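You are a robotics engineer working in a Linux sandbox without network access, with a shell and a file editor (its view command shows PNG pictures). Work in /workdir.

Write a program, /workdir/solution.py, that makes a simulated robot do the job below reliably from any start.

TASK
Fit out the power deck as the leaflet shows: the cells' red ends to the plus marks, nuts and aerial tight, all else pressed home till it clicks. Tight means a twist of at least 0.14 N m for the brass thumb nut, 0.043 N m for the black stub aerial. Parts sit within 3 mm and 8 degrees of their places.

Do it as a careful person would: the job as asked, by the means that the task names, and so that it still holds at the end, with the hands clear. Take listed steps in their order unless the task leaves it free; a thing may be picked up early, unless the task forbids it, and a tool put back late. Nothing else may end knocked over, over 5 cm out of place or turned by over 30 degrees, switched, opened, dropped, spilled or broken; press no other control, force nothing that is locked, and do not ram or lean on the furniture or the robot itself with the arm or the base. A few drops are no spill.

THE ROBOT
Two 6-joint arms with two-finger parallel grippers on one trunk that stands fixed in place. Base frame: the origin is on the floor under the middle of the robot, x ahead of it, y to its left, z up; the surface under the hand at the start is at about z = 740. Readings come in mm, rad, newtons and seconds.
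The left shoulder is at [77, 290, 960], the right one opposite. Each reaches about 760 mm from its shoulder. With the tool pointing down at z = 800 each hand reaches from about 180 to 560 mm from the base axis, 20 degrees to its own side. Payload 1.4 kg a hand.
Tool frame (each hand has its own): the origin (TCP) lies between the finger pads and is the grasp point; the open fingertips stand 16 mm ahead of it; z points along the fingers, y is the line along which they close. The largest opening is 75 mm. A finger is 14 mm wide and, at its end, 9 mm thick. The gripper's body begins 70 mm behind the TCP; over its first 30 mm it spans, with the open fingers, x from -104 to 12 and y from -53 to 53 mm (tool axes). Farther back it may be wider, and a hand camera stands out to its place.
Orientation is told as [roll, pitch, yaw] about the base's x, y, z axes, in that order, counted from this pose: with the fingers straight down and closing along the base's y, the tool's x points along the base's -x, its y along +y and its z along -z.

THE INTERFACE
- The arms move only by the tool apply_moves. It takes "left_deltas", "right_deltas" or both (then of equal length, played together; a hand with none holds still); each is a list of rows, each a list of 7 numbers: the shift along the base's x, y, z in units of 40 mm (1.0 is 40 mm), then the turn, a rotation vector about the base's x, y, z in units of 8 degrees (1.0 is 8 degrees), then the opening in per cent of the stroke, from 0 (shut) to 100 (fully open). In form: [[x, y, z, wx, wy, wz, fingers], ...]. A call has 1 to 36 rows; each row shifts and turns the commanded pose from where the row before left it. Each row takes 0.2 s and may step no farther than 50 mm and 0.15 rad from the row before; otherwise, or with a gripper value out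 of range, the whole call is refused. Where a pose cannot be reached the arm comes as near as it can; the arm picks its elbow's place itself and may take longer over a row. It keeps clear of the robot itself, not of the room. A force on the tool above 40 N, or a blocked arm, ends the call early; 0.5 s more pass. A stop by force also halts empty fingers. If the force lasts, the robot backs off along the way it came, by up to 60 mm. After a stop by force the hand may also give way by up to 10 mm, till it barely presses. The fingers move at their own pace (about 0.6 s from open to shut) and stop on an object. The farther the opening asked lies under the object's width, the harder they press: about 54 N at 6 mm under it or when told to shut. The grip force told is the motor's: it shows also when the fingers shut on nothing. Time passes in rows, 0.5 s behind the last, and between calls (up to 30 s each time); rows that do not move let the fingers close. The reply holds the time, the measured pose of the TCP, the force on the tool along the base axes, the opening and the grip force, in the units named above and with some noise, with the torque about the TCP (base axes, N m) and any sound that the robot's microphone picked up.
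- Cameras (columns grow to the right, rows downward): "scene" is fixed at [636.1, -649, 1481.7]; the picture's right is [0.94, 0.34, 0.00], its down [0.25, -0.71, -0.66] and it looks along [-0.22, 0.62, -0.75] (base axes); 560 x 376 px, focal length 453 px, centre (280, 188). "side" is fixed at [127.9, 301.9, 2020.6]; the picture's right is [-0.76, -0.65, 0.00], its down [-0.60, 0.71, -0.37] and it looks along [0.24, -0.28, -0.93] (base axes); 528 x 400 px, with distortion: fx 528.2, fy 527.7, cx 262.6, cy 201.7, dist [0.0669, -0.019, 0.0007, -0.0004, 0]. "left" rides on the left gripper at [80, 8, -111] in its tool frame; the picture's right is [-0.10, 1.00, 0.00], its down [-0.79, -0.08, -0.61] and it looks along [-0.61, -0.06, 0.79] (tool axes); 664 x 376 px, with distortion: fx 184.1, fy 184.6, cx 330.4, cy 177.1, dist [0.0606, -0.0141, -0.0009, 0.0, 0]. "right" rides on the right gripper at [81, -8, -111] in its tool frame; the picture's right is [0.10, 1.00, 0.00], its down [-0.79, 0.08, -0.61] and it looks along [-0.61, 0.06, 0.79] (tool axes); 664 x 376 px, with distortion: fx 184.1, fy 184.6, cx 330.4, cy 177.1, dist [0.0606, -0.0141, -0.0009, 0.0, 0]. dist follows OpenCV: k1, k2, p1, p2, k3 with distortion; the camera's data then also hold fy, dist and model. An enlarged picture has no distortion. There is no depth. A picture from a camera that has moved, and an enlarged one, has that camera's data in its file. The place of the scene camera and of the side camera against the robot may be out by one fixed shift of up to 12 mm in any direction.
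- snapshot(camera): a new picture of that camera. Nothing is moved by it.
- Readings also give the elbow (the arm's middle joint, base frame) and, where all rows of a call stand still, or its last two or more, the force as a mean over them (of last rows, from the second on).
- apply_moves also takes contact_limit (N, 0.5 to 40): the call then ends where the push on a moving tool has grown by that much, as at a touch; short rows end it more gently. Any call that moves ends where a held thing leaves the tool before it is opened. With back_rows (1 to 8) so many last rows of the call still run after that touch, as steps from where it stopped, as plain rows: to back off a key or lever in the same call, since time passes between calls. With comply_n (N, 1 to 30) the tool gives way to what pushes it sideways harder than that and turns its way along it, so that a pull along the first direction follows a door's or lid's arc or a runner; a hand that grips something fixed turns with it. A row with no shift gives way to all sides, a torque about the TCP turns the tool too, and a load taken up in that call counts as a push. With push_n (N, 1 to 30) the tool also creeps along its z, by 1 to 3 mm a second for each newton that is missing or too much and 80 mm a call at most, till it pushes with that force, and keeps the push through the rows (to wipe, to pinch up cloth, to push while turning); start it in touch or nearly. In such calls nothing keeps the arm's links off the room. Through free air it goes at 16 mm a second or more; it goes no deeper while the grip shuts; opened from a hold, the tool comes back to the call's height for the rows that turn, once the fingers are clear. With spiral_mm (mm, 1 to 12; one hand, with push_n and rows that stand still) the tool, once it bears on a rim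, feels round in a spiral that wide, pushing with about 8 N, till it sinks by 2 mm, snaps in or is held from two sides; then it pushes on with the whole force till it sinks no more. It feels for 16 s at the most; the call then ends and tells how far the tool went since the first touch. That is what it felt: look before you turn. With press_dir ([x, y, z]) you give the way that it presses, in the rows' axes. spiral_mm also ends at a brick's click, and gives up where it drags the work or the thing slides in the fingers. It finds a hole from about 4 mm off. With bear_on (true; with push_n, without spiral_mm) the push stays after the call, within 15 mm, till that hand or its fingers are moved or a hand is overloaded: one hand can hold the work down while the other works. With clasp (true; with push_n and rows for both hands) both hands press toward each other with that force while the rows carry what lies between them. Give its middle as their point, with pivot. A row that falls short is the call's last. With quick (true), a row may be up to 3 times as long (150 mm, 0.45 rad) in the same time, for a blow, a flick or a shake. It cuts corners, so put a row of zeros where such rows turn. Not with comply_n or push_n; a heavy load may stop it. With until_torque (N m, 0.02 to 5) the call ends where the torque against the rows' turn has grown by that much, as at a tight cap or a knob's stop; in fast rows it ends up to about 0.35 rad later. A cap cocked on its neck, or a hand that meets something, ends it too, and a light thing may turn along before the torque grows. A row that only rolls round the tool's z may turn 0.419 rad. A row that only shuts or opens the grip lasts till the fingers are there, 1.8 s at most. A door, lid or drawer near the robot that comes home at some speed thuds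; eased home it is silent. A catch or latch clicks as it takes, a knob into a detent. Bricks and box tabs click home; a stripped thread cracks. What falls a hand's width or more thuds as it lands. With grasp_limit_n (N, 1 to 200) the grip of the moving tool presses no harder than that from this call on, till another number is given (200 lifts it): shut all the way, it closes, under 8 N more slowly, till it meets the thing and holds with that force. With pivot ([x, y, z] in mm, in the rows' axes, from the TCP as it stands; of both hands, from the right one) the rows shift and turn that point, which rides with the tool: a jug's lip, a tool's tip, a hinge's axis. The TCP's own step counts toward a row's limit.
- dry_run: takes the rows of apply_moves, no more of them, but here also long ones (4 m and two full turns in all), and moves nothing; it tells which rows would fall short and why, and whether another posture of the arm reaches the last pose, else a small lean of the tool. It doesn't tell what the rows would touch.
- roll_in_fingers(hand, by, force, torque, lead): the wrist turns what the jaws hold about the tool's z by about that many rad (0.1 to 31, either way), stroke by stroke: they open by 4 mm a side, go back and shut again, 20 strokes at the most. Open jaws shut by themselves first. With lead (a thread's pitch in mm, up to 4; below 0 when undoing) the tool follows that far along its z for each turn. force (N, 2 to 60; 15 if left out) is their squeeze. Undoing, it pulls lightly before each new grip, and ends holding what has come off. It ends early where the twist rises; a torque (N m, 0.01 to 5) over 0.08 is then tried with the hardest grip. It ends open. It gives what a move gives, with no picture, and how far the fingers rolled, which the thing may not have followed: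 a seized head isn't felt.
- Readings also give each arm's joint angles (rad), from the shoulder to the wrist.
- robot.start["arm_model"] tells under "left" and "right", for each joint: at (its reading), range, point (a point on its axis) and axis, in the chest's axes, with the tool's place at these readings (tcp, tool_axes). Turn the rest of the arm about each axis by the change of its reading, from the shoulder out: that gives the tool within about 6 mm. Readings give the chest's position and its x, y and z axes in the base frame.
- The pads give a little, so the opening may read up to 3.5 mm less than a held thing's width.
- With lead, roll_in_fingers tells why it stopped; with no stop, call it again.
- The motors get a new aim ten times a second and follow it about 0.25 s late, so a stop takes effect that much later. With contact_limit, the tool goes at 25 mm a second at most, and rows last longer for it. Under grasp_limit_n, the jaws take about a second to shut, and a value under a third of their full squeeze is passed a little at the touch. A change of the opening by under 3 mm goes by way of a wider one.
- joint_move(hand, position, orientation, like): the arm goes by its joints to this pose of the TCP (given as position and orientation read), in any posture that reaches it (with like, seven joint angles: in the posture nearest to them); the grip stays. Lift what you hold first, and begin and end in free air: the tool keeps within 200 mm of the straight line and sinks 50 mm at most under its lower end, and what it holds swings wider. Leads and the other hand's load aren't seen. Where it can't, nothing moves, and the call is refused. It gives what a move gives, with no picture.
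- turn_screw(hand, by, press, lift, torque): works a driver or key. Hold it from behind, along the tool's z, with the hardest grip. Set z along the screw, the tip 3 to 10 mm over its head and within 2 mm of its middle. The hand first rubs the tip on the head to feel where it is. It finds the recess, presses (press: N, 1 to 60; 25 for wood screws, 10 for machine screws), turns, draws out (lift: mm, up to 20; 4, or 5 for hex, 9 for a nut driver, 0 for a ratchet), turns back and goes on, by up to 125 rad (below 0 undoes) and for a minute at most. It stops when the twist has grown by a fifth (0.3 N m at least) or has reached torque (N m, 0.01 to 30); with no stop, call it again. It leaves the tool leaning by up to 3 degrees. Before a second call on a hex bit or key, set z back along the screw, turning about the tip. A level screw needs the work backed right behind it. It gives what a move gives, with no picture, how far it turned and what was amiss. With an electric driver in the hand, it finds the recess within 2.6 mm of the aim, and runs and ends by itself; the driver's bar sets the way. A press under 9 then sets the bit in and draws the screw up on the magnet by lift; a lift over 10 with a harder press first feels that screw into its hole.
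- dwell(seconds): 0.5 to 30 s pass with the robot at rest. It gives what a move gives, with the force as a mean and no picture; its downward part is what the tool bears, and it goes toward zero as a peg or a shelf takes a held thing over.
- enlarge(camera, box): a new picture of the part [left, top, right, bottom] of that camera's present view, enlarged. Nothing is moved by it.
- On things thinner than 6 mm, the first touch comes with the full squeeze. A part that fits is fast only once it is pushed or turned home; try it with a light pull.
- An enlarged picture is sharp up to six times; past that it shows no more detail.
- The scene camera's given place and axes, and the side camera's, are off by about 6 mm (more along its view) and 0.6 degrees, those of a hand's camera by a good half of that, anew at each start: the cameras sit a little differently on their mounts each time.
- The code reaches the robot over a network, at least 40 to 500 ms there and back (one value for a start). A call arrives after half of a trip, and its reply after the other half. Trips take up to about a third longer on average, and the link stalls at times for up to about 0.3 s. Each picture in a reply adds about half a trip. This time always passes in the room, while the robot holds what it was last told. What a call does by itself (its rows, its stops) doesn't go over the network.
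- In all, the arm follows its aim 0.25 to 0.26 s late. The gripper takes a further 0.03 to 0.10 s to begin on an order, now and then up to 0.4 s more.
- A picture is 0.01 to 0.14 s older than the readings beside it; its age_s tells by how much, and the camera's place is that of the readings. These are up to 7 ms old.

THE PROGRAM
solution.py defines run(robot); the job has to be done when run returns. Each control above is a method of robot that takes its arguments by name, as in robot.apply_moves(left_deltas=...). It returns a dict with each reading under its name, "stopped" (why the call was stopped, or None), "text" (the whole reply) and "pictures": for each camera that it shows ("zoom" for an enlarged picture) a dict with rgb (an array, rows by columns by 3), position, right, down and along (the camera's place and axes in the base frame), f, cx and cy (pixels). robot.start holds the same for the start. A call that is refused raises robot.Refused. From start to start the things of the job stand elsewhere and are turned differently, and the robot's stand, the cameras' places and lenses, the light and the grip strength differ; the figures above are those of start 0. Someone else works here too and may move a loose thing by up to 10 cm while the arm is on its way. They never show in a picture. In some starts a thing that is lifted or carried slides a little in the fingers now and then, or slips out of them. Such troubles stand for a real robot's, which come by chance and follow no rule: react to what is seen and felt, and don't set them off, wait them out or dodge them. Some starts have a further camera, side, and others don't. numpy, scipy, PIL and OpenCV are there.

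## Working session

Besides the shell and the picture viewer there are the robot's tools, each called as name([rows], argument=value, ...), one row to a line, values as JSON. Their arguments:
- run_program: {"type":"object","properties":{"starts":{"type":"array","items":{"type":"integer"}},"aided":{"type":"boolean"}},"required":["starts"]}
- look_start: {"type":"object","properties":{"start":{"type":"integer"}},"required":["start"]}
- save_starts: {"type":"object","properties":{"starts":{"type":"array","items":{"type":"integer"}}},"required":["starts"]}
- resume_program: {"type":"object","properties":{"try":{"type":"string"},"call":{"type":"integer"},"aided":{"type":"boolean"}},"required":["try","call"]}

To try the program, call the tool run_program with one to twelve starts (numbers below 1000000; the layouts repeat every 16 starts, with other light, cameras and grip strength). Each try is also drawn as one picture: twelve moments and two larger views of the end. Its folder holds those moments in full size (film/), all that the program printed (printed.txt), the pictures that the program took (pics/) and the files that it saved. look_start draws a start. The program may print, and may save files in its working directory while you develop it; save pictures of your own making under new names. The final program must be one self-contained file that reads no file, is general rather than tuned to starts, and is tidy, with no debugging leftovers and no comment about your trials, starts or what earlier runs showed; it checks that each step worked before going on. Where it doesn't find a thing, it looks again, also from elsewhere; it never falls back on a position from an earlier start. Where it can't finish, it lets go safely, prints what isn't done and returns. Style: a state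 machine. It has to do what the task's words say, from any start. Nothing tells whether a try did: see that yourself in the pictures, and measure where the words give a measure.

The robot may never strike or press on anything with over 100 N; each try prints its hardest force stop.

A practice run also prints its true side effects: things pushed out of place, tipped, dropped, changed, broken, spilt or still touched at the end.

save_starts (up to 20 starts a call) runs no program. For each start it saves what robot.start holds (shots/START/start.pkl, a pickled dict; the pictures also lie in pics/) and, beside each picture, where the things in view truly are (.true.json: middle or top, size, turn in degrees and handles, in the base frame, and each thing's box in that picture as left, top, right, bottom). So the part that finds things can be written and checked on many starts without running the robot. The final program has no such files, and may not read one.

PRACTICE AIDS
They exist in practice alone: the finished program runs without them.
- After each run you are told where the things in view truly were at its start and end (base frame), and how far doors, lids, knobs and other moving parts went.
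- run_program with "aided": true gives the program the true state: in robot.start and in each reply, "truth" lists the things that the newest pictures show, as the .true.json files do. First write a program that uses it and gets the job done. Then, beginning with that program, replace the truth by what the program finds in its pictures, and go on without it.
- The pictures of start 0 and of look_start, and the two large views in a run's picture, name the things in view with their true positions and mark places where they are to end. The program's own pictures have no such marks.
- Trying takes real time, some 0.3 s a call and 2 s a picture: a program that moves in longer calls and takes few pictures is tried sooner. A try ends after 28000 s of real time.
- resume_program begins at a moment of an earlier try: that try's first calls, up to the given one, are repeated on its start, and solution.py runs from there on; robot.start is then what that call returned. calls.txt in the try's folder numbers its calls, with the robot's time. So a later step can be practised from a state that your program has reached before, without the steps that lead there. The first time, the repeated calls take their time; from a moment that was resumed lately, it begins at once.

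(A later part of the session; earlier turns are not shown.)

```bash
cd /workdir; cat src/e_kit.py
```

```text
# ---------------------------------------------------------------------------
# The kit. Each part's frame has its origin under its middle and lies parallel
# to the deck's once the part is seated. The deck's origin is on its plate,
# with x toward the arming socket and y toward the board's side.
# ---------------------------------------------------------------------------

DECK_Z = TABLE_Z + 8


def deck_solids():
    faint = dict(rounding=0.4, trust=0.45)
    solids = [box(0, 0, 220, 100, -4, 0, CREAM, 0.4), box(0, 0, 256, 110, -8, -4, SLATE, **faint)]
    for s in (1, -1):
        solids += [box(0, s * 52.8, 24, 5.2, -4, 3.2, SLATE, **faint), box(s * 112.8, 0, 5.2, 16, -4, 3.2, SLATE, **faint),
                   spot(s * 122, 0, 7, -3.5, STEEL, 0.3), patch(-23, s * 17, 9, 9, 0.05, RED),
                   box(-88, s * 39.7, 15.4, 15.4, 0, 23.6, CREAM, **faint), box(-66, s * 17, 56, 10, 0, 4.3, CREAM, **faint),
                   cylinder(-88, s * 39.7, 3.8, 21.6, 29.4, BRASS, 1.2, sides=12, crease=0)]
        for t in (1, -1):
            solids += [box(t * 103.8, s * 52.8, 14.5, 5.2, -4, 3.2, SLATE, **faint),
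                       box(t * 112.8, s * 45.8, 5.2, 19.2, -4, 3.2, SLATE, **faint),
                       box(-66 + t * 35.05, s * 17, 3.3, 18, 0, 19.8, CREAM, **faint)]
            solids += [box(-66 + t * 24, s * 17 + u * 10.9, 5.8, 2.9, 0, 16, CREAM, **faint) for u in (1, -1)]
    solids += [cylinder(x, y, 8, 0, 8, CREAM, sides=16, **faint) for x, y in ((-6, 41), (46, 41), (98, 41), (46, 0))]
    for x in (-6, 98):
        solids += [cylinder(x, 0, 10, 0, 8, CREAM, sides=16, **faint), cylinder(x, 0, 4.8, 8, 16.5, STEEL, sides=12, **faint)]
    solids += [cylinder(x, -33, 3.8, -1, 5.7, BRASS, 1.0, sides=12, crease=0) for x in (20, 40)]
    return solids + socket(74, -33, 19.35, 12.35, 0, 7, YELLOW, 2.3, 1.0)


def board_solids():
    solids = [box(0, 0, 119.9, 57.9, 0, 1.7, GREEN), cylinder(52, 18, 7.7, 1.7, 10.5, SLATE, 0.4, sides=16)]
    solids += [spot(x, -19, 6, 1.7, SLATE) for x in (-52, 52)]
    for x, y, width, depth in ((-44, 14, 15.7, 21.7), (-14, 14, 15.7, 21.7), (26, 14, 27.3, 17.3), (22, -17, 17.3, 15.3)):
        solids += socket(x, y, width, depth, 1.7, 8.75, BLACK, 2.3, 1.15)
    for x, colour in ((-26, RED), (-4, BLUE)):
        solids += socket(x, -16, 7.8, 20.8, 1.7, 8.7, colour, 2.8, 1.5)
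    return solids


def nut_solids():
    return [cylinder(0, 0, 22.2, 9.3, 17.7, BRASS, 0.4, sides=32), cylinder(0, 0, 10.8, 0, 9.8, BRASS, 0.4),
            spot(0, 0, 5.8, 17.7, BLACK, 0.7)]


def cell_solids():
    lying = pose([0, 0, 9], rot_y(90 * DEG))
    return [s.placed(lying) for s in (cylinder(0, 0, 18, -32.4, 30.6, TEAL, 0.4, sides=32),
                                      cylinder(0, 0, 18.1, 19.4, 30.5, RED, sides=32, crease=1),
                                      cylinder(0, 0, 6, 29.6, 32.4, STEEL, sides=12, trust=0.3))]


def clamp_solids():
    return [box(0, 0, 16, 94, 0, 10.6, ORANGE, 0.7)]


def charger_solids():
    return [box(0, 0, 22, 12, 0, 7.4, BLACK), box(0, 0, 31.8, 21.9, 7.4, 8.8, GREEN),
            box(9.45, 0, 14.7, 13.9, 8.8, 16.1, STEEL, 0.6), box(-8, 0, 10, 10, 8.8, 15.5, SLATE, 1.5)]


def driver_solids():
    return [box(0, 0, 10, 16, 0, 7.4, BLACK), box(0, 0, 16, 21.9, 7.4, 8.8, PURPLE),
            box(0, 0, 13.9, 13.9, 8.8, 9.6, STEEL, trust=0.4),
            *[box(i * 3.2, 0, 1.1, 13.9, 9.3, 19.9, STEEL, trust=0.6) for i in range(-2, 3)]]


def relay_solids():
    return [box(0, 0, 12, 10, 0, 7.5, BLACK), box(0, 0, 17.8, 15.8, 7.2, 25, BLACK, 0.9)]


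def fuse_solids(colour):
    return [box(0, 0, 5.4, 18.9, 7.1, 19.5, colour, 0.6), *[box(0, y, 0.8, 5, 0, 7.4, STEEL) for y in (-4.75, 4.75)]]


def receiver_solids():
    return [box(0, 0, 36, 22, 0, 15.1, GREY, 1.6), cylinder(9, 0, 5.8, 14, 20.1, BRASS, 0.7, sides=16),
            patch(-8, 0, 16, 14, 15.15, WHITE)]


def link_solids():
    around, rings = np.arange(8) * math.pi / 4, []
    for a, z in [(0, 20), *[(a, 26.8) for a in np.linspace(0, math.pi, 7)], (math.pi, 20)]:
        radius = 4.55 + 1.8 * np.cos(around)
        rings.append(np.c_[radius * math.cos(a), 1.8 * np.sin(around), z + radius * math.sin(a)])
    return [box(0, 0, 14, 7, 0, 7.5, YELLOW), box(0, 0, 18.9, 11.9, 7.2, 20.8, YELLOW, 1.0),
            *[Solid(a, b, RED, smooth=True, trust=0.4, crease=0) for a, b in zip(rings, rings[1:])]]


def aerial_solids():
    return [cylinder(0, 0, 14.4, 0, 8.5, BRASS, 0.3, crease=0.6), cylinder(0, 0, 13.8, 8.5, 22.8, BLACK, crease=0),
            cylinder(0, 0, 13.8, 22.8, 31.3, BLACK, top=5.3, crease=0),
            cylinder(0, 0, 5.6, 30.3, 62.6, BLACK, 0.6, top=4.65, sides=12, crease=0)]


def stand_solids():
    return [box(0, 0, 124, 63.5, 0, 8, GREY), *[patch(x, 0, 2, 15, 8, BLACK) for x in (20, 48)],
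            *[box(x, y, 6, 3, 8, 12, GREY, trust=0.4) for x in (-50, -6) for y in (-27.8, -8.1, 8.1, 27.8)]]


def rest_solids():
    return [box(x, 0, 8, 64, 0, 10, WOOD) for x in (-36, 36)]


def finger_solids(gap, sections, rounding=0.0):
    """Both fingers in the tool's frame, from sections (z, front x, back x, inner y, outer y)."""
    solids = []
    for s in (1, -1):
        rings = [[(x, s * (gap / 2 + y), z) for x, y in ((back, inner), (front, inner), (front, outer), (back, outer))]
                 for z, front, back, inner, outer in sections]
        solids += [Solid(a, b, SLATE, rounding, crease=0) for a, b in zip(rings, rings[1:])]
    return solids


def fingertips(gap):
    """The ends of the fingers, exactly as they show."""
    shape = Shape(finger_solids(gap, [(15.1, 6.1, -4.45, 0.8, 2.27), (-4, 6.15, -22.3, 1.0, 5.63)], 0.85), 0.35)
    shape.trust *= shape.points[:, 2] > -2.5
    return shape


@functools.lru_cache(None)
def hand_in_view(gap):
    """What of the gripper is in its own camera's way."""
    sections = (16, 7, -5.3, 0, 3.1), (-13, 7.2, -31, 0.2, 8), (-48, 8.3, -61.2, 2, 21), (-64, 9, -102, 2, 23)
    return Shape(finger_solids(gap, sections) + [box(-46, 0, 116, 110, -105, -64, SLATE), box(-44, 0, 70, 80, -210, -100, SLATE)], 50)


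@functools.lru_cache(None)
def gripper(gap):
    """The room taken by the fingers, the gripper's body, the wrist and the camera on its rod."""
    sections = (16, 7, -7, 0, 9), (-13, 7.5, -31, 0.2, 9.5), (-48, 10, -63, 2, 23), (-62, 12, -104, 2, 26)
    camera = box(0, 0, 28, 46, -28, 1, SLATE).placed(pose([80, 0, -111], rot_y(-37.5 * DEG)))
    return Shape(finger_solids(gap, sections) + [box(-46, 0, 122, 114, -105, -62, SLATE), box(-44, 0, 76, 86, -210, -100, SLATE),
                                                 box(35, 0, 100, 34, -150, -124, SLATE), camera], 50)


class Kind:
    """A kind of thing: its shape, how it lies about, where the fingers can pinch it and how it goes in.

    `fold` is how often a turn about z brings it back to itself (0: always). A pinch is the axis along which the
    fingers close, and the middle and size of the box that they close on. Above `floor` a seated part is free to grip.
    It meets its guides `entry` mm above its seat.
    """

    def __init__(self, name, solids, fold, pinches=(), floor=0.0, entry=7.0, lying=None, raised=0.0):
        self.name, self.shape, self.fold, self.floor, self.entry = name, Shape(solids, 0.8), fold, floor, entry
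        self.pinches = [(axis, np.array(middle, float), np.array(size, float)) for axis, middle, size in pinches]
        low, high = self.shape.corners.min(0), self.shape.corners.max(0)
        self.middle, self.radius = (low + high) / 2, norm(high - low) / 2
        self.bounds = box(*self.middle[:2], *(high - low)[:2], low[2], high[2], GREY)
        self.symmetries = [pose(turn=rot_z(k * 2 * math.pi / (fold or 24))) for k in range(fold or 24)]
        self.usual = self.posture(np.eye(3) if lying is None else lying, raised)
        self.postures = [self.posture(np.eye(3))] if raised else [self.usual]

    def lowest(self, where):
        return min(apply(where, solid.rings)[..., 2].min() - solid.rounding for solid in self.shape.solids)

    def posture(self, turn, raised=0.0):
        rest = pose(-turn @ self.middle, turn)
        rest[2, 3] += raised - self.lowest(rest)
        fold = self.fold if abs(turn[2, 2]) > 0.99 else 1
        count = math.ceil(max(24, 1.25 * self.radius) / fold) if fold else 1
        return Posture(self.shape, rest, np.arange(count) * 2 * math.pi / count / (fold or 1))


X, Y = 0, 1
ON_SIDE = rot_y(90 * DEG)
DECK = Kind('deck', deck_solids(), 1)
STAND = Kind('stand', stand_solids(), 1)
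REST = Kind('board rest', rest_solids(), 2)
BOARD = Kind('board', board_solids(), 1, [(Y, (22, -1, 5.2), (17, 47.3, 7)), (X, (-29, 14, 5.2), (45.7, 21, 7))], 1.7, 8.5, raised=10)
NUT = Kind('thumb nut', nut_solids(), 0, [(Y, (0, 0, 13.5), (5, 22.2, 8.4))], 10.3, 6.8)
CELL = Kind('cell', cell_solids(), 1, [(Y, (0, 0, 9), (16, 18, 9))], 2, 15.5)
CLAMP = Kind('clamp', clamp_solids(), 2, [(X, (0, 0, 5.3), (16, 16, 10))], 0.5, 5.8)
CHARGER = Kind('charger', charger_solids(), 1, [(Y, (7, 0, 12.4), (10, 13.9, 7)), (X, (1.9, 0, 12.2), (29.8, 9, 6.4))], 8.8)
DRIVER = Kind('driver', driver_solids(), 2, [(axis, (0, 0, 14.6), (13.9, 13.9, 10.5)) for axis in (X, Y)], 8.8)
RELAY = Kind('relay', relay_solids(), 2, [(axis, (0, 0, 16), (17.8, 15.8, 17)) for axis in (X, Y)], 8)
RED_FUSE, BLUE_FUSE = (Kind(name, fuse_solids(colour), 2, [(axis, (0, 0, 13.3), (5.4, 18.9, 12.4)) for axis in (X, Y)], 4, lying=ON_SIDE)
                       for name, colour in (('red fuse', RED), ('blue fuse', BLUE)))
RECEIVER = Kind('receiver', receiver_solids(), 1, [(Y, (0, 0, 7.5), (16, 22, 12)), (X, (0, 0, 7.5), (36, 16, 12))], 2, 5.7)
LINK = Kind('arming link', link_solids(), 2, [(axis, (0, 0, 14), (18.9, 11.9, 12)) for axis in (Y, X)], 7.5)
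AERIAL = Kind('aerial', aerial_solids(), 0, [(Y, (0, 0, 15), (4, 13.8, 14))], 8.5, 5)

# The leaflet, step by step: what goes where on the deck
ON_BOARD = np.array([46, 19, 9.7])
LEAFLET = [[(BOARD, (46, 19, 8))],
           [(NUT, (-6, 0, 9.7)), (NUT, (98, 0, 9.7))],
           [(CELL, (-66, 17, 4.3)), (CELL, (-66, -17, 4.3))],
           [(CLAMP, (-88, 0, 23.6))],
           [(CHARGER, ON_BOARD + (26, 14, 0)), (DRIVER, ON_BOARD + (-44, 14, 0)), (DRIVER, ON_BOARD + (-14, 14, 0))],
           [(BLUE_FUSE, ON_BOARD + (-4, -16, 0)), (RED_FUSE, ON_BOARD + (-26, -16, 0)), (RELAY, ON_BOARD + (22, -17, 0))],
           [(RECEIVER, (30, -33, 0))],
           [(LINK, (74, -33, 0)), (AERIAL, (39, -33, 15.1))]]
KINDS = list(dict.fromkeys(kind for step in LEAFLET for kind, _ in step))
```

```bash
cd /workdir; cat src/f_arm.py src/g_find.py
```

```text
# ---------------------------------------------------------------------------
# The arms. The motors' readings are some degrees off, so each arm learns its
# own errors from its pictures of the deck; all other code uses true poses.
# ---------------------------------------------------------------------------

class ArmModel:
    """Where the tool and its camera truly are at given joint readings."""

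    FOOT, OFFSET, SAG, PLAY, MOUNT = slice(0, 6), slice(6, 12), slice(12, 16), slice(16, 22), slice(22, 28)
    SPREAD = np.r_[25, 25, 12, 1 * DEG, 1 * DEG, 3 * DEG, [2 * DEG] * 6, [1.5 * DEG] * 4,
                   [0.08 * DEG] * 6, 3, 3, 6, [0.35 * DEG] * 3]

    def __init__(self, kinematics, told_mount):
        self.kinematics, self.told_mount = kinematics, told_mount
        self.errors = np.zeros(len(self.SPREAD))
        self.covariance = np.diag(self.SPREAD ** 2)
        self.sightings = []

    @property
    def foot(self):
        at = pose(self.kinematics.points[0])
        return at @ twist(self.errors[self.FOOT]) @ inv(at)

    @property
    def mount(self):
        """The camera's pose in the tool's frame."""
        return self.told_mount @ twist(self.errors[self.MOUNT])

    def loads(self, q):
        """About what torque the arm's own weight puts on joints 2 to 5."""
        tool, points, axes = self.kinematics.frames(q)
        weights = np.array([1, 1, 0.6, 1]) / 1000
        middles = np.array([(points[1] + points[2]) / 2, (points[2] + points[3]) / 2, points[4], apply(tool, [0, 0, -100])])
        return np.array([axes[j] @ np.cross(weights[j - 1:] @ (middles[j - 1:] - points[j]), [0, 0, -1]) for j in range(1, 5)])

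    def bend(self, q, sense):
        return self.errors[self.OFFSET] + self.errors[self.PLAY] * sense + np.r_[0, self.errors[self.SAG] * self.loads(q), 0]

    def tool(self, q, sense):
        return self.foot @ self.kinematics.forward(q + self.bend(q, sense))

    def joints(self, tool, sense):
        """The readings at which the tool is truly at this pose; None if it is out of reach."""
        true = self.kinematics.inverse(inv(self.foot) @ tool)
        return None if true is None else true - self.bend(true - self.bend(true, sense), sense)

    def margin(self, tool):
        """How far the nearest joint is from its end at this pose; negative if out of reach or too near the trunk."""
        tool = inv(self.foot) @ tool
        true = self.kinematics.inverse(tool)
        if true is None:
            return -1.0
        x, y, z = apply(tool, gripper(20).corners).T
        foot = np.abs(self.kinematics.foot)
        if ((x < foot[0] + 105) & (z < 885) & (np.abs(y) < 420)).any() or np.hypot(x - foot[0], np.abs(y) - foot[1]).min() < 70:
            return -1.0
        return self.kinematics.margin(true - self.errors[self.OFFSET])

    def predict(self, q, sense, where):
        """A thing's pose in the camera's frame and its derivative by the errors; q is None for the tool's own fingers."""
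        slopes = np.zeros((6, len(self.SPREAD)))
        if q is None:
            seen = inv(self.mount) @ where
        else:
            tool, points, axes = self.kinematics.frames(q + self.bend(q, sense))
            camera = self.foot @ tool @ self.mount
            seen, points, axes = inv(camera) @ where, apply(self.foot, points), axes @ self.foot[:3, :3].T
            joints = np.vstack([np.cross(axes, where[:3, 3] - points).T, axes.T])
            slopes[:, self.FOOT] = motion_at(where[:3, 3] - points[0])
            slopes[:, self.OFFSET], slopes[:, self.PLAY] = joints, joints * sense
            slopes[:, self.SAG] = joints[:, 1:5] * self.loads(q)
            slopes = np.kron(np.eye(2), camera[:3, :3].T) @ slopes
        slopes[:, self.MOUNT] = motion_at(seen[:3, 3])
        return seen, -slopes

    def learn(self, q, sense, where, seen, covariance):
        """Take in that a thing at `where` showed at `seen`, and solve for the errors again."""
        self.sightings.append((q, sense, where, seen, np.linalg.inv(covariance)))
        for width in (1e4, 100, 15) if len(self.sightings) < 12 else (15,):
            information, pull = np.diag(self.SPREAD ** -2), -self.errors / self.SPREAD ** 2
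            for q, sense, where, seen, weight in self.sightings:
                expected, slopes = self.predict(q, sense, where)
                miss = difference(expected, seen)
                weighted = slopes.T @ weight / (1 + miss @ weight @ miss / width)
                information, pull = information + weighted @ slopes, pull + weighted @ miss
            self.covariance = np.linalg.inv(information)
            self.errors = self.errors + self.covariance @ pull


class Blocked(Exception):
    """An arm did not get where it was sent."""


class Dropped(Exception):
    """A hand lost what it held."""


class Hand:
    """One arm with its gripper and camera.

    `aim` is the commanded pose, `sense` the side of its play that each joint lies on, and `drift` what the last
    picture showed of an error that the model does not explain.
    """

    STROKE = 75.0

    def __init__(self, robot, side):
        self.robot, self.side = robot, side
        self.kinematics = Kinematics(robot.start, side)
        self.lens = robot.start['pictures'][side]
        self.q, self.sense, self.drift = np.array(robot.start[side + '_joint angles'])[JOINTS], np.zeros(6), np.zeros(3)
        self.opening, self.balance, self.held = self.STROKE, np.ones(3), None
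        self.note(robot.start)
        self.aim = self.reading
        self.model = ArmModel(self.kinematics, inv(self.reading) @ Picture(self.lens).told)

    def note(self, reply, corners=()):
        """Take in a reply; `corners` are joint readings that the arm has passed on its way."""
        self.reply, self.gap = reply, reply[self.side + '_finger_gap']
        self.force = np.array(reply[self.side + '_contact_force'])
        self.reading = tool_pose(reply[self.side + '_position'], reply[self.side + '_orientation'])
        now = self.kinematics.inverse(self.reading)
        for q in (*corners, np.array(reply[self.side + '_joint angles'])[JOINTS] if now is None else now):
            self.q, self.sense = q, np.clip(self.sense + (q - self.q) / (0.1 * DEG), -1, 1)

    @property
    def tool(self):
        return shifted(self.model.tool(self.q, self.sense), self.drift)

    @property
    def camera(self):
        return self.tool @ self.model.mount

    def play(self, steps, rest=0, corners=(), **options):
        """Send steps of the commanded pose (mm and rad, in base axes), then `rest` rows that stand still."""
        percent = float(np.clip(100 * self.opening / self.STROKE, 0, 100))
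        steps = [*steps, *np.zeros((rest, 6))]
        for first in range(0, len(steps), 36):
            batch = steps[first:first + 36]
            rows = [[*(step[:3] / 40).tolist(), *(step[3:] / (8 * DEG)).tolist(), percent] for step in batch]
            reply = self.robot.apply_moves(**{self.side + '_deltas': rows}, **options)
            self.note(reply, [q for row, q in corners if first <= row < first + 36])
            way = list(itertools.accumulate(batch, moved, initial=self.aim))
            self.aim = way[-1]
            if 'sound' in reply['text'] or reply['stopped']: log('   said', [l[:150] for l in reply['text'].split('\n') if not l.startswith(('left', 'right', 'chest', 't:'))])  # dev
            if reply['stopped']:
                on_line = [moved(start, step * share) for start, step in zip(way, batch) for share in np.linspace(0, 1, 21)]
                self.aim = min(on_line if 'line' in reply['stopped'] else [self.reading], key=lambda aim: apart(aim, self.reading))
                if 'left the tool' in reply['stopped']:
                    raise Dropped('a part slipped out of the fingers')
                break
        return reply

    def joints(self, tool):
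        q = self.model.joints(shifted(tool, -self.drift), self.sense)
        if q is None:
            raise Blocked('a pose is out of reach')
        return q

    def follow(self, joints, **options):
        """Play a path given as joint readings, from where the arm is."""
        poses = [self.aim] + [self.kinematics.forward(q) for q in joints]
        return self.play([difference(a, b) for a, b in zip(poses, poses[1:])], **options)

    def line(self, target, pace=20.0, **options):
        """Move straight to a pose, by at most `pace` mm a row."""
        start = self.tool
        way = difference(start, target)
        rows = math.ceil(max(norm(way[:3]) / pace, norm(way[3:]) / (pace * 0.005), 0.1))
        return self.follow([self.joints(moved(start, way * (i + 1) / rows)) for i in range(rows)], **options)

    def path(self, targets):
        """Joint readings, row by row, that lead through these poses and ease in and out at each; and the corners."""
        path, corners = [self.q], []
        for target in targets:
            start, end = path[-1], self.joints(target)
            rows = math.ceil(self.kinematics.length(start, end) * 1.5) + 1
            corners.append((len(path) - 1, start))
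            path += [start + (end - start) * (1 - math.cos((i + 1) * math.pi / rows)) / 2 for i in range(rows)]
        return path[1:], corners

    def swing(self, *targets):
        """Move through free air, by the joints."""
        self.drift = np.zeros(3)
        path, corners = self.path(targets)
        reply = self.follow(path, corners=corners)
        lag, miss = difference(self.aim, self.reading), difference(self.tool, targets[-1])
        self.aim = moved(self.aim, lag * (0.25 if norm(lag[:3]) < 3 and norm(lag[3:]) < 1.5 * DEG else 1))
        if reply['stopped'] or norm(miss[:3]) > 12 or norm(miss[3:]) > 5 * DEG:
            raise Blocked(reply['stopped'] or 'the arm fell short')

    @property
    def home(self):
        """A pose out of the way of the work and of the other arm."""
        side = np.sign(self.kinematics.foot[1])
        return self.model.foot @ pose(self.kinematics.foot + [165, side * 130, 1000], rot_z(side * 0.5) @ TOOL_DOWN)

    def shift(self, by, pace=20.0, **options):
        """Shift the commanded pose, whatever the arm has done so far."""
        rows = max(1, math.ceil(norm(by) / pace))
        by = np.asarray(by, float) @ self.model.foot[:3, :3]
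        return self.play([np.r_[by / rows, 0, 0, 0]] * rows, **options)

    def settle(self, target, within=0.5):
        """Move straight to a pose, and make up for what the joints' friction leaves undone."""
        self.line(target, pace=10)
        for _ in range(3):
            miss = difference(self.tool, target)
            if norm(miss[:2]) < within and abs(miss[2]) < 2 * within:
                break
            self.shift(0.6 * miss[:3])

    def advance(self, target, limit):
        """Move straight to a pose, or till the tool meets something. Tells whether it met something."""
        way = unit(target[:3, 3] - self.tool[:3, 3])
        for _ in range(5):
            before = self.tool[:3, 3]
            if not self.line(target, pace=3, contact_limit=limit)['stopped']:
                return False
            if (self.tool[:3, 3] - before) @ way < 0.8:
                break
        return True

    def stir(self, radius, depth=2.0):
        """Bear down lightly and go round in a spiral, out and back, so that what is held finds its hole."""
        shares = np.linspace(0, 1, 60)
        reach = radius * np.minimum(shares / 0.7, (1 - shares) / 0.3)
        points = np.c_[reach * np.cos(30 * shares), reach * np.sin(30 * shares), np.full(60, -depth), np.zeros((60, 3))]
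        self.play(np.diff(points, axis=0, prepend=0))

    def press(self, force):
        """Push straight down with so many newtons. Tells whether something clicked."""
        down = -self.model.foot[2, :3]
        reply = self.play([], rest=5, push_n=force, press_dir=down.tolist())
        self.aim = shifted(self.aim, down * (down @ (self.reading - self.aim)[:3, 3]))
        return 'click' in reply['text']

    def grip(self, opening, **options):
        self.opening = opening
        return self.play([], rest=1, **options)

    def look(self, point, width):
        """An enlarged picture from this hand's camera, centred on a point and about so many mm wide there."""
        lens = self.lens
        matrix = np.array([[lens['f'], 0, lens['cx']], [0, lens.get('fy', lens['f']), lens['cy']], [0, 0, 1]])
        seen = apply(inv(self.camera), [point])
        middle = cv2.projectPoints(seen, np.zeros(3), np.zeros(3), matrix, np.array(lens.get('dist', [0.0] * 5)))[0].ravel()
        size = np.array(lens['rgb'].shape[1::-1])
        half = size / np.clip(size[0] / lens['f'] * norm(seen) / width, 1.2, 6) / 2
        middle = np.clip(middle, half, size - half)
        reply = self.robot.enlarge(camera=self.side, box=[*(middle - half).tolist(), *(middle + half).tolist()])
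        return Picture(reply['pictures']['zoom'], self.balance)

    def blockers(self):
        """What of the hand itself is in its camera's way."""
        return [(hand_in_view(round(self.gap)), inv(self.model.mount), 1.0)]

    def bulk(self):
        """The shape of the hand with what it holds, in the tool's frame."""
        shape = gripper(round(max(self.gap, self.opening)))
        return Shape(shape.solids + [self.held.kind.bounds.placed(self.held.pose)], 50) if self.held else shape

    def sight(self, picture, shape, where, blockers=(), on_tool=False):
        """Match a shape whose true pose is known, and learn the arm's errors from it. Tells whether it matched."""
        q, common = (None, ([0.15, 0.3, 1.0], 0.5)) if on_tool else (self.q, (0.25, 0.08))
        guess, slopes = self.model.predict(q, self.sense, where)
        covariance = slopes @ self.model.covariance @ slopes.T + np.linalg.inv(spread(guess, 0.6, 0.2))
        fit = locate(picture, shape, guess, covariance, blockers)
        log('sight', self, fit, guess)  # dev
        if fit.score < 0.5 or fit.count < (60 if on_tool else 150):
            return False
        drift = np.diag([0.0 if on_tool else 0.6 ** 2] * 3 + [0] * 3)
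        doubt = fit.doubt(*common) + drift
        self.model.learn(q, self.sense, where, fit.pose, doubt)
        miss = difference(self.model.predict(q, self.sense, where)[0], fit.pose)
        self.drift = -self.camera[:3, :3] @ (drift @ np.linalg.solve(doubt, miss))[:3]
        if not on_tool: log('   drift', self.drift, self.sense)  # dev
        return True


# ---------------------------------------------------------------------------
# Finding things
# ---------------------------------------------------------------------------

SURE = 0.55
ON_TABLE = np.linalg.inv(spread(np.eye(4), [4, 4, 3], [2.5, 2.5, 8]))


class Thing:
    """Something on the bench: its pose, the covariance of that, and how well it matched when last seen."""

    def __init__(self, kind, where, covariance=ON_TABLE, quality=1.0):
        self.kind, self.pose, self.covariance, self.quality = kind, where, covariance, quality
        self.examined = False

    @property
    def middle(self):
        return apply(self.pose, self.kind.middle)

    def near(self, other, margin=0.0):
        return norm(other.middle - self.middle) < other.kind.radius + self.kind.radius + margin

    def settled(self):
        """The thing set level, if it is all but level in one of its postures."""
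        up = self.pose[2, :3]
        rest = max((posture.rest[2, :3] for posture in self.kind.postures), key=lambda other: other @ up)
        if rest @ up < math.cos(6 * DEG) and self.kind is not CELL:
            return self
        turn = rot(np.cross(rest, up))
        turn = self.pose[:3, :3] @ (turn @ rot(np.cross(rest, turn.T @ up)))
        return Thing(self.kind, pose(self.middle - turn @ self.kind.middle, turn), self.covariance, self.quality)

    def blocker(self, camera, margin=0.5):
        return self.kind.shape, inv(camera) @ self.pose, margin


class Match:
    """A thing fitted to a view near where it was thought to be; with `search`, anywhere that its covariance allows."""

    def __init__(self, view, thing, blockers=(), search=False):
        shape, picture, axes = thing.kind.shape, view.picture, np.kron(np.eye(2), view.camera[:3, :3])
        blockers = view.blockers + list(blockers)
        guess, covariance = inv(view.camera) @ thing.pose, axes.T @ thing.covariance @ axes
        information = np.linalg.inv(covariance)
        self.fit = fit = (locate(picture, shape, guess, covariance, blockers) if search else
                          Fit(picture, shape, guess, guess, information, blockers, (8, 5, 3), 300))
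        self.thing = Thing(thing.kind, view.camera @ fit.pose, thing.covariance, 0.0)
        self.agreement = self.likeness = 0.0
        if fit.count < 30:
            return
        self.thing.covariance = axes @ np.linalg.inv(np.linalg.inv(fit.doubt(0.4, 0.5)) + information) @ axes.T
        surface, solids = shape.surface_from(inv(fit.pose)[:3, 3], 150)
        pixels, shown = picture.pixels(apply(fit.pose, surface)), view.at(view.free, apply(self.thing.pose, surface))
        colours = view.cues.likeness(shape.colours[solids], picture.sample(pixels[None])[0])
        self.agreement = fit.score ** 1.5 * min(1, 0.2 + colours[shown].sum() / max(shown.sum(), 1))
        self.inside, self.around = view.masks(shape, fit.pose)
        if len(self.around):
            solid = min(1.0, 1.35 - view.bare.flat[self.inside].mean())
            self.likeness = self.agreement * picture.contains(pixels, 14).mean() * shown.mean() ** 0.5 * solid

    def rate(self, explained):
        """The quality of the match: a thing also has to end where its shape does."""
        if self.likeness:
            self.thing.quality = self.likeness * min(1.0, explained.flat[self.around].mean() + 0.05) ** 2
        return self.thing.quality


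class View:
    """A picture of the bench from a known place, with masks of what is free to see and of the bare table."""

    def __init__(self, picture, camera, deck, blockers):
        self.picture, self.camera, self.blockers = picture, camera, blockers
        self.cues = Cues(picture, 2, 16, blockers)
        self.free = ~picture.covered(blockers)
        red, green, blue = np.moveaxis(cv2.medianBlur(picture.rgb.clip(0, 255).astype(np.uint8), 7).astype(np.float32), 2, 0)
        light = red + green + blue + 1
        warmth, plain = (red - blue) / light, np.abs(green / light - 0.33) < 0.04
        table_or_mat = plain & (((warmth > 0.08) & (warmth < 0.28)) | ((warmth < -0.13) & (warmth > -0.45)))
        light /= np.median(light[table_or_mat]) if table_or_mat.mean() > 0.02 else 350
        pixels = np.mgrid[:picture.size[1], :picture.size[0]][::-1].transpose(1, 2, 0)
        in_front = apply(inv(deck), ground(picture, camera, pixels))[..., 1] < 220
        bare = (table_or_mat & (light > 0.45)) | (plain & (np.abs(warmth) < 0.13) & (light > 1.05) & in_front)
        _, labels, sizes, _ = cv2.connectedComponentsWithStats(bare.astype(np.uint8), connectivity=4)
        self.bare = bare & (sizes[labels, cv2.CC_STAT_AREA] > 2500)
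        self.explained = self.bare | ~self.free

    def at(self, mask, points, border=0):
        """A mask's values where these points show; false outside the picture."""
        pixels = np.round(self.picture.pixels(apply(inv(self.camera), points))).astype(int)
        x, y = np.moveaxis(np.clip(pixels, 0, self.picture.size - 1), -1, 0)
        return self.picture.contains(pixels, border) & mask[y, x]

    def masks(self, shape, where):
        """The pixels of a shape and those of a narrow band round it, as flat indices."""
        inside = self.picture.covered([(shape, where, 0)]).astype(np.uint8)
        inner, outer = (cv2.dilate(inside, np.ones((2 * round(mm * self.picture.f / where[2, 3]) + 1,) * 2)) for mm in (2, 5))
        return np.flatnonzero(inside), np.flatnonzero(outer > inner)

    def explain(self, thing):
        self.explained |= self.picture.covered([thing.blocker(self.camera, 2.5)])

    def candidates(self, postures):
        """Rough matches of (kind, posture) pairs wherever the picture shows something not yet explained."""
        picture, found = self.picture, []
        step = self.cues.shrink * (2 * self.cues.reach + 1)
        busy = cv2.blur((~self.explained).astype(np.float32), (step + 10, step + 10))
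        for pixel in np.mgrid[step // 2:picture.size[0]:step, step // 3:picture.size[1]:step].reshape(2, -1).T:
            if busy[pixel[1], pixel[0]] < 0.01 or norm(ground(picture, self.camera, pixel) - self.camera[:3, 3]) > 800:
                continue
            for kind, posture in postures:
                score, where = posture.match(self.cues, self.camera, pixel)
                if score > 0.13:
                    found.append(Thing(kind, where, ON_TABLE, score))
        kept = []
        for thing in sorted(found, key=lambda thing: -thing.quality):
            rivals = [other for other in kept if norm(other.middle - thing.middle) < 0.8 * other.kind.radius]
            if not any(other.kind is thing.kind or other.quality > 3.5 * thing.quality for other in rivals):
                _, around = self.masks(thing.kind.shape, inv(self.camera) @ thing.pose)
                if len(around) and self.explained.flat[around].mean() > (0.1 if thing.quality > 0.35 else 0.45):
                    kept.append(thing)
        return kept

    def find(self, postures):
        """The things that the picture shows, each pixel going to the best match."""
        matches, found = [Match(self, thing) for thing in self.candidates(postures)], []
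        taken = np.zeros(self.free.size, bool)
        while matches:
            best = max(matches, key=lambda match: match.rate(self.explained))
            if best.thing.quality < 0.3:
                break
            found.append(best.thing)
            if best.thing.quality > 0.5:
                self.explain(best.thing)
            taken[best.inside] |= best.thing.kind is not STAND
            matches = [m for m in matches if m is not best and m.likeness and taken[m.inside].mean() < 0.4]
        return found
```

```bash
cd /workdir; cat src/h_bench.py src/i_move.py src/j_plan.py
```

```text
# ---------------------------------------------------------------------------
# What is known of the bench
# ---------------------------------------------------------------------------

class Obstacles:
    """Points on the things that are known, and on top of whatever may stand where the table was not seen."""

    def __init__(self, known, unknown):
        self.clouds = known, unknown

    def clearance(self, shape, where, within=16):
        """How far a shape keeps from the known and from the unknown."""
        corners, into, distances = apply(where, shape.corners), inv(where), []
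        for cloud in self.clouds:
            cloud = cloud[cloud[:, 2] > corners[:, 2].min() - within]
            cloud = cloud[((cloud > corners.min(0) - within) & (cloud < corners.max(0) + within)).all(1)]
            distances.append(shape.distance(apply(into, cloud)).min(initial=within) if len(cloud) else within)
        return np.array(distances)


class Bench:
    """The deck with what is fitted to it, the loose things round it, and a map of how high all else may stand."""

    STEP, MIDDLE = 5.0, np.array([124, 72])

    def __init__(self, deck):
        self.deck, self.assembly, self.fitted, self.things = deck, DECK.shape, [], []
        x, y = (np.indices((248, 196)) - self.MIDDLE[:, None, None]) * self.STEP
        self.places = apply(deck, np.stack([x, y, np.full_like(x, TABLE_Z - DECK_Z)], -1))
        self.ceiling = np.where(y > 200, 400.0, np.where(np.abs(x) > 330, 120.0, 70.0))
        self.seen = (np.abs(x) < 136) & (np.abs(y) < 62)
        self.ceiling[self.seen] = 0

    def set_fitted(self, fitted):
        """Note what now sits on the deck, as things in the deck's frame."""
        self.fitted = fitted
        self.assembly = Shape(DECK.shape.solids + [s.placed(part.pose) for part in fitted for s in part.kind.shape.solids])

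    def loose_count(self, kind):
        wanted = sum(other is kind for step in LEAFLET for other, _ in step)
        return (wanted or 1) - sum(part.kind is kind for part in self.fitted)

    def loose(self, kind):
        """The best sightings of a kind, as many as there can be."""
        return sorted((t for t in self.things if t.kind is kind), key=lambda t: -t.quality)[:self.loose_count(kind)]

    def obstacles(self, without=None):
        known = [apply(self.deck, self.assembly.cloud)]
        known += [apply(t.pose, t.kind.shape.cloud) for t in self.things if t is not without]
        unknown = ndimage.binary_opening(self.ceiling > 0, np.ones((3, 3)))
        heights = np.minimum(self.ceiling, 2.5 * self.STEP * ndimage.distance_transform_edt(unknown))
        sparse = (np.indices(heights.shape) % 2 == 0).all(0)
        tops = (self.places + heights[..., None] * [0, 0, 1])[unknown & (sparse | (heights < 60))]
        return Obstacles(np.vstack(known), tops)

    def view(self, hand, point, width, deck_hides=True):
        """A picture from a hand's camera, placed by the deck if enough of that shows."""
        picture, blockers = hand.look(point, width), hand.blockers()
        held = [hand.held.blocker(hand.model.mount, 3)] if hand.held else []
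        sighted = hand.sight(picture, self.assembly, self.deck, blockers + held)
        if deck_hides:
            blockers += held + [(self.assembly, inv(hand.camera) @ self.deck, 1.0)]
        return View(picture, hand.camera, self.deck, blockers), sighted

    def observe(self, hand, point, postures):
        """Look at the bench round a point, and bring the list of things and the map up to date."""
        view, _ = self.view(hand, point, 430)
        for thing in self.loose(STAND):
            if thing.quality > SURE:
                view.explain(thing)
                postures = [(kind, posture) for kind, posture in postures if kind is not STAND]
        found, sought = view.find(postures), {kind for kind, _ in postures}
        for old in list(self.things):
            twins = [new for new in found if new.kind is old.kind and norm(new.middle - old.middle) < 8 + 0.5 * old.kind.radius]
            points = apply(old.pose, old.kind.shape.cloud[::8])
            in_full = view.at(view.free, points, 20).mean() > 0.9
            if twins and not in_full and twins[0].quality < old.quality:
                found.remove(twins[0])
            elif twins or view.at(view.bare, points).mean() > 0.6 or (in_full and old.kind in sought):
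                self.things.remove(old)
        for thing in found:
            thing.examined = norm(thing.middle - point) < 30
        self.things += found
        for thing in self.things:
            if thing.kind is BOARD:
                view.explain(Thing(REST, shifted(thing.pose, [0, 0, -10])))
        clear = view.explained & view.free
        for height in (0, 10, 25, 50, 90, 150):
            self.ceiling = np.where(view.at(clear, self.places + [0, 0, height]), np.minimum(self.ceiling, height), self.ceiling)
        self.seen |= view.at(view.free, self.places, 30) | view.at(clear, self.places)
        log('observe', hand.side, apply(inv(self.deck), point), [(t.kind.name, round(float(t.quality), 2)) for t in found])  # dev


# ---------------------------------------------------------------------------
# Getting about: safe ways for a hand, and good places to look from
# ---------------------------------------------------------------------------

def lifted(hand, tool, rise, pull):
    """A pose raised and drawn in toward the arm's foot."""
    outward = np.r_[(tool[:3, 3] - hand.model.foot[:3, :3] @ hand.kinematics.foot)[:2], 0]
    return shifted(tool, [0, 0, rise] - unit(outward) * np.clip(norm(outward) - 330, 0, pull))


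def room_at(hand, obstacles, shape, tool):
    """How far a hand keeps from everything, the table included."""
    return min(*obstacles.clearance(shape, tool), apply(tool, shape.corners)[:, 2].min() - TABLE_Z)


def route(hand, obstacles, target):
    """The poses by way of which a hand best gets to a target."""
    start, shape, ways = hand.tool, hand.bulk(), []
    rooms = [room_at(hand, obstacles, shape, tool) for tool in (start, target)]
    for rise, pull, by_home in ((0, 0, 0), (45, 0, 0), (90, 0, 0), (60, 60, 0), (130, 130, 0), (60, 0, 1), (110, 110, 1)):
        ends = [lifted(hand, tool, max(0, min(rise, TABLE_Z + 90 + rise - tool[2, 3])), pull) for tool in (start, target)]
        way = [tool for tool, near in zip(ends, (start, target)) if norm(tool - near) > 5 and hand.model.margin(tool) > 0]
        way[len(way) // 2:len(way) // 2] = [hand.home] * by_home
        shortfall = 0.0
        for q in hand.path(way + [target])[0]:
            tool = hand.model.tool(q, hand.sense)
            away = [apart(tool, end) for end in (start, target)]
            wanted = min(15, *(room + 0.3 * distance - 1 for room, distance in zip(rooms, away)))
            shortfall += max(0, wanted - room_at(hand, obstacles, shape, tool)) + 20 * (hand.model.margin(tool) < 0 < min(away) - 30)
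        ways.append((shortfall, way + [target]))
        if shortfall == 0:
            break
    log('route', hand.side, [round(s) for s, _ in ways])  # dev
    return min(ways, key=lambda way: way[0])[1]


def viewpoint(hand, obstacles, point, slant=0.0):
    """The tool's pose for a good look down at a point, and a measure of how coarse that look is."""
    foot, mount, options = hand.kinematics.foot, hand.model.mount, []
    for back, side, height in itertools.product((-60, 0, 60, 120, 200, 300, 400), (0, -130, 130), (290, 370, 460)):
        outward = unit(np.r_[(point - foot)[:2], 0])
        eye = point - outward * back + np.cross([0, 0, side], outward) + [0, 0, height]
        facing = rot_z(math.atan2(*(eye - foot)[1::-1]))
        sight = (point - eye) @ facing
        tilt = np.clip(math.atan2(sight[0], -sight[2]) - 12 * DEG, -25 * DEG, 50 * DEG)
        turn = facing @ rot_y(-tilt) @ rot_z(slant) @ TOOL_DOWN
        if -10 * DEG < math.atan2(-(sight @ facing.T @ turn)[0], (sight @ facing.T @ turn)[2]) < 24 * DEG:
            options.append((norm(sight) ** 2 / height - 1.2 * slant * side, pose(eye - turn @ mount[:3, 3], turn)))
    for coarseness, tool in sorted(options, key=lambda option: option[0]):
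        if hand.model.margin(tool) > 0.08 and room_at(hand, obstacles, gripper(12), tool) > 15:
            return coarseness, tool
    return math.inf, None


def calibration_poses(hand, bench):
    """Safe and varied poses of the tool from which its camera has the deck in view."""
    chance, obstacles, poses = np.random.default_rng(0), bench.obstacles(), []
    corners = apply(bench.deck, [(x, y, 0) for x in (-90, 90) for y in (-40, 40)])
    body = hand.blockers()[0][0]
    for _ in range(6000):
        azimuth, radius, height, tilt, lean, roll = chance.uniform([-1.6, 200, 830, -0.2, -0.45, -1.8], [1.6, 560, 990, 0.8, 0.45, 1.8])
        tool = pose(hand.kinematics.foot, rot_z(azimuth)) @ pose([radius, 0, height], rot_y(-tilt) @ rot_x(lean) @ rot_z(roll) @ TOOL_DOWN)
        camera = tool @ hand.model.mount
        seen = apply(inv(camera), corners)
        eye = apply(inv(bench.deck), camera[:3, 3])
        if ((np.abs(seen[:, :2]) < seen[:, 2:] * [1.2, 0.8]).all() and norm(eye[:2]) < 1.2 * eye[2] and norm(eye) < 520
                and not body.hides(apply(inv(tool), corners), hand.model.mount[:3, 3], 4).any()
                and hand.model.margin(tool) > 0.15 and room_at(hand, obstacles, gripper(12), shifted(tool, [0, 0, -15])) > 15):
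            poses.append(tool)
            if len(poses) == 120:
                break
    return poses


def information_gain(hand, deck, tool):
    """How much a sighting of the deck from this pose would tell of the arm's errors."""
    seen, slopes = hand.model.predict(hand.joints(tool), np.zeros(6), deck)
    far = norm(seen[:3, 3]) / 300
    weight = spread(seen, [0.5 * far, 0.5 * far, 0.8 * far], [0.35 * far, 0.25 * far, 0.15 * far])
    return np.linalg.slogdet(np.eye(6) + weight @ slopes @ hand.model.covariance @ slopes.T)[1]


# ---------------------------------------------------------------------------
# Planning: which hand takes a part, and how; and where it is put down on the way, if it must be
# ---------------------------------------------------------------------------

RELEASE_PLAY = 2.5
SLANTS = np.radians([(3.75 * k, lean) for k in range(-48, 48) for lean in ((0,) if k % 2 else (0, -8, 8, -15, 15))
                     if k % 2 == 0 or 8 < abs(k) < 16])


class Grasp:
    """The tool's pose in a part's frame as the fingers close, and once the part has settled between them."""

    def __init__(self, tool, held, width, opening, tilt, spare, cost):
        self.tool, self.held, self.width, self.opening = tool, held, width, opening
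        self.tilt, self.spare, self.cost = tilt, spare, cost


def place_pads(kind, pinch, turn, opening, up):
    """Where the tool, turned so, best lies on a pinch: its place, the room left under its tips, and a cost."""
    axis, middle, size = pinch
    grid = np.insert(np.mgrid[-3:4, -3:4].reshape(2, -1).T / 7, axis, 0, axis=1) * size
    half = np.eye(3)[axis] * size / 2 * (kind is not CELL)
    faces = np.array([grid + half, grid - half]) @ turn
    offsets = np.array([(x, 0, z) for x in np.arange(-9, 9.1, 1.5) for z in np.arange(2, 20, 0.5)])
    x, _, z = np.moveaxis(faces + offsets[:, None, None], -1, 0)
    covered = (np.abs(x) < 7) & (z < 16)
    face = size.prod() / size[axis]
    share = np.minimum(1, covered.mean(2).min(1) * face / min(face, 120))
    off_middle = np.linalg.norm(covered.sum(1) @ grid[:, :2] / np.maximum(covered.sum((1, 2)), 1)[:, None], axis=1)
    places = middle - offsets @ turn.T
    tips = np.vstack([solid.rings.reshape(-1, 3) for solid in gripper(opening).solids[0:4:3]]) @ turn.T
    spare = places @ up + (tips @ up).min() - kind.lowest(pose(turn=np.array([up] * 3)))
    if turn[2, 2] < 0:
        spare = np.minimum(spare, places[:, 2] + tips[:, 2].min() - kind.floor)
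    costs = 3 * (1 - share) ** 2 + 0.03 * off_middle ** 2 + 0.15 * np.maximum(0, 2.5 - spare) + 0.002 * (offsets[:, 0] ** 2 + 16 - offsets[:, 2])
    costs[(spare < 0.7) | (share < 0.15)] = np.inf
    best = costs.argmin()
    return places[best], spare[best], costs[best]


@functools.lru_cache(None)
def grasps(kind, up):
    """The ways to grip a part whose own axes have `up` pointing away from the table."""
    up, found = unit(up), []
    for rank, pinch in enumerate(kind.pinches):
        axis, middle, size = pinch
        for sign, (tilt, lean) in itertools.product((1, -1), SLANTS):
            closing = sign * np.eye(3)[axis]
            square = rot(closing * tilt) @ np.c_[np.cross(closing, [0, 0, -1]), closing, [0, 0, -1]]
            turn = square @ rot_x(lean)
            if turn[:, 2] @ up > -0.5 or abs(turn[:, 1] @ up) > 0.4 or (lean and not kind.fold):
                continue
            for play, penalty in ((5.5, 0), (3, 0.5)):
                opening = round(size[axis] * math.cos(lean) + size[2] * abs(math.sin(lean)) + 2 * play)
                place, spare, cost = place_pads(kind, pinch, turn, opening, up)
                tool = pose(place, turn)
                if cost < math.inf and gripper(opening).distance(apply(inv(tool), kind.shape.cloud[::2])).min() > 0.2:
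                    held = pose(middle + square @ turn.T @ (place - middle), square)
                    cost += penalty + 0.2 * rank + (lean / ((14 if kind is CELL else 8) * DEG)) ** 2
                    found.append(Grasp(tool, held, size[axis], opening, abs(tilt), spare, cost))
    return sorted(found, key=lambda grasp: grasp.cost)


def grasps_at(kind, where):
    """Every (grasp, pose of the part) for a part that lies so; a round part may be thought of as turned."""
    poses = [where @ symmetry for symmetry in kind.symmetries[:12]] if not kind.fold else [where]
    return [(grasp, other) for other in poses for grasp in grasps(kind, tuple(np.round(other[2, :3] * 25).astype(int)))]


class Move:
    """One hand takes a part, thought of as lying at `start`, and brings it to `goal`: a seat or a place on the table."""

    def __init__(self, cost, hand, grasp, start, goal=None, seat=None):
        self.cost, self.hand, self.grasp, self.start, self.goal, self.seat = cost, hand, grasp, start, goal, seat


class Planner:
    """Weighs the ways to bring a thing to one of some seats. `mishaps` are (hand, tool pose) that did not work out."""

    STAGING = 3.0

    def __init__(self, bench, hands, thing, seats, mishaps):
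        self.bench, self.hands, self.thing, self.kind, self.seats, self.mishaps = bench, hands, thing, thing.kind, seats, mishaps
        self.obstacles, self.known_costs = bench.obstacles(without=thing), {}

    def cost(self, hand, tool, opening):
        """How awkward it is to have the tool at this pose."""
        key = hand, opening, np.round(tool * 50).astype(int).tobytes()
        if key not in self.known_costs:
            self.known_costs[key] = math.inf
            shape = gripper(opening)
            heights = apply(tool, shape.corners)[:, 2] - TABLE_Z
            body = heights[shape.corners[:, 2] < -20].min()
            margin = min(hand.model.margin(tool), 0.3) if body > 3 and heights.min() > -3 else -1
            if margin > 0.04 and hand.model.margin(shifted(tool, [0, 0, 35])) > 0.02:
                known, unknown = self.obstacles.clearance(shape, tool, 12)
                if known > 0.3:
                    cost = 2 * max(0, 1 - margin / 0.25) ** 2 + 3 * max(0, 1 - known / 4) ** 2
                    cost += 3 * (1 - unknown / 12) ** 2 + 2 * max(0, 1 - body / 15) ** 2
                    cost += sum(2.5 * math.exp(-apart(tool, other) / 40) for whose, other in self.mishaps if whose is hand)
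                    self.known_costs[key] = cost
        return self.known_costs[key]

    def seating(self, hand, grasp):
        """The cost, the part's pose and the seat of the best way to seat a part held so."""
        if grasp.tilt > (60 * DEG if self.kind.fold else 0.01):
            return math.inf, None, None
        opening, extra = round(grasp.width + 2 * RELEASE_PLAY), (grasp.tilt / (25 * DEG)) ** 2
        goals = [(self.bench.deck @ pose(seat) @ symmetry, seat) for seat in self.seats for symmetry in self.kind.symmetries]
        return min(((self.cost(hand, goal @ grasp.held, opening) + extra + self.strain(hand, goal @ grasp.held), goal, seat)
                    for goal, seat in goals), key=lambda option: option[0])

    def strain(self, hand, tool):
        """A part that is screwed on wants the wrist near the middle of its range."""
        q = None if self.kind.fold else hand.model.joints(tool, np.zeros(6))
        return 0.0 if q is None else 0.3 * q[5] ** 2

    def picks(self, where):
        """Every way to take up the part from a pose, cheapest first."""
        moves = [Move(grasp.cost + self.cost(hand, start @ grasp.tool, grasp.opening), hand, grasp, start)
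                 for grasp, start in grasps_at(self.kind, where) for hand in self.hands]
        return sorted((move for move in moves if move.cost < math.inf), key=lambda move: move.cost)

    def direct(self, picks):
        best = Move(math.inf, None, None, None)
        for pick in picks:
            if pick.cost >= best.cost:
                break
            cost, goal, seat = self.seating(pick.hand, pick.grasp)
            if pick.cost + cost < best.cost:
                best = Move(pick.cost + cost, pick.hand, pick.grasp, pick.start, goal, seat)
        return best

    def free_spots(self):
        """Places on the table, spread round the deck, where there is room to put the part down."""
        bench = self.bench
        taken = bench.ceiling > 0
        cells = np.round(apply(inv(bench.deck), self.obstacles.clouds[0])[:, :2] / bench.STEP).astype(int) + bench.MIDDLE
        taken[tuple(np.clip(cells, 0, np.array(taken.shape) - 1).T)] = True
        room = ndimage.distance_transform_edt(~ndimage.binary_closing(ndimage.binary_opening(taken, np.ones((2, 2))))) * bench.STEP
        room -= norm(np.ptp(apply(self.thing.pose, self.kind.shape.corners), axis=0)[:2]) / 2
        worth = np.minimum(room, 40) - 0.08 * np.linalg.norm(bench.places - bench.deck[:3, 3], axis=2)
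        worth[(room < 6) | (bench.places[..., 0] < 230)] = -np.inf
        spots = []
        while len(spots) < 14 and worth.max() > -np.inf:
            best = np.unravel_index(worth.argmax(), worth.shape)
            spots.append((bench.places[best], max(0, 1 - room[best] / 25)))
            worth[np.linalg.norm(bench.places - bench.places[best], axis=2) < 55] = -np.inf
        return spots

    def staged(self, picks, limit):
        """The first move of the best plan that puts the part down and grips it anew, if that costs less than `limit`."""
        best, firsts = Move(limit, None, None, None), {}
        for pick in picks:
            firsts.setdefault((pick.hand, np.round(pick.grasp.held[:3, :3], 2).tobytes()), pick)
        for posture in self.kind.postures:
            seconds = [(grasp.cost + self.seating(hand, grasp)[0], hand, grasp, start)
                       for grasp, start in grasps_at(self.kind, posture.rest) if grasp.cost < 3.5 for hand in self.hands]
            seconds = sorted((second for second in seconds if second[0] < math.inf), key=lambda second: second[0])[:60]
            if not seconds:
                continue
            for (spot, cramped), yaw in itertools.product(self.free_spots(), np.arange(12) * math.pi / 6):
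                place, base, then = pose(spot, rot_z(yaw)), self.STAGING + cramped, math.inf
                for cost, hand, grasp, start in seconds:
                    if cost >= then or base + picks[0].cost + cost >= best.cost:
                        break
                    then = min(then, cost + self.cost(hand, place @ start @ grasp.tool, grasp.opening))
                for pick in firsts.values():
                    if base + then + pick.cost >= best.cost:
                        break
                    tool = place @ posture.rest @ pick.grasp.held
                    cost = base + then + pick.cost + self.cost(pick.hand, tool, round(pick.grasp.width + 2 * RELEASE_PLAY) + 2)
                    if cost < best.cost and apply(tool, gripper(20).corners)[:, 2].min() > TABLE_Z + 0.3:
                        best = Move(cost, pick.hand, pick.grasp, pick.start, place @ posture.rest)
        return best

    def first_move(self, reluctance=0.0):
        """The first move of the best plan, or None; `reluctance` counts against putting the part down."""
        picks = self.picks(self.thing.pose)
        best = self.direct(picks)
        if picks and best.cost > picks[0].cost + self.STAGING + reluctance:
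            other = self.staged(picks, best.cost - reluctance)
            best = other if other.hand else best
        return best if best.hand else None
```

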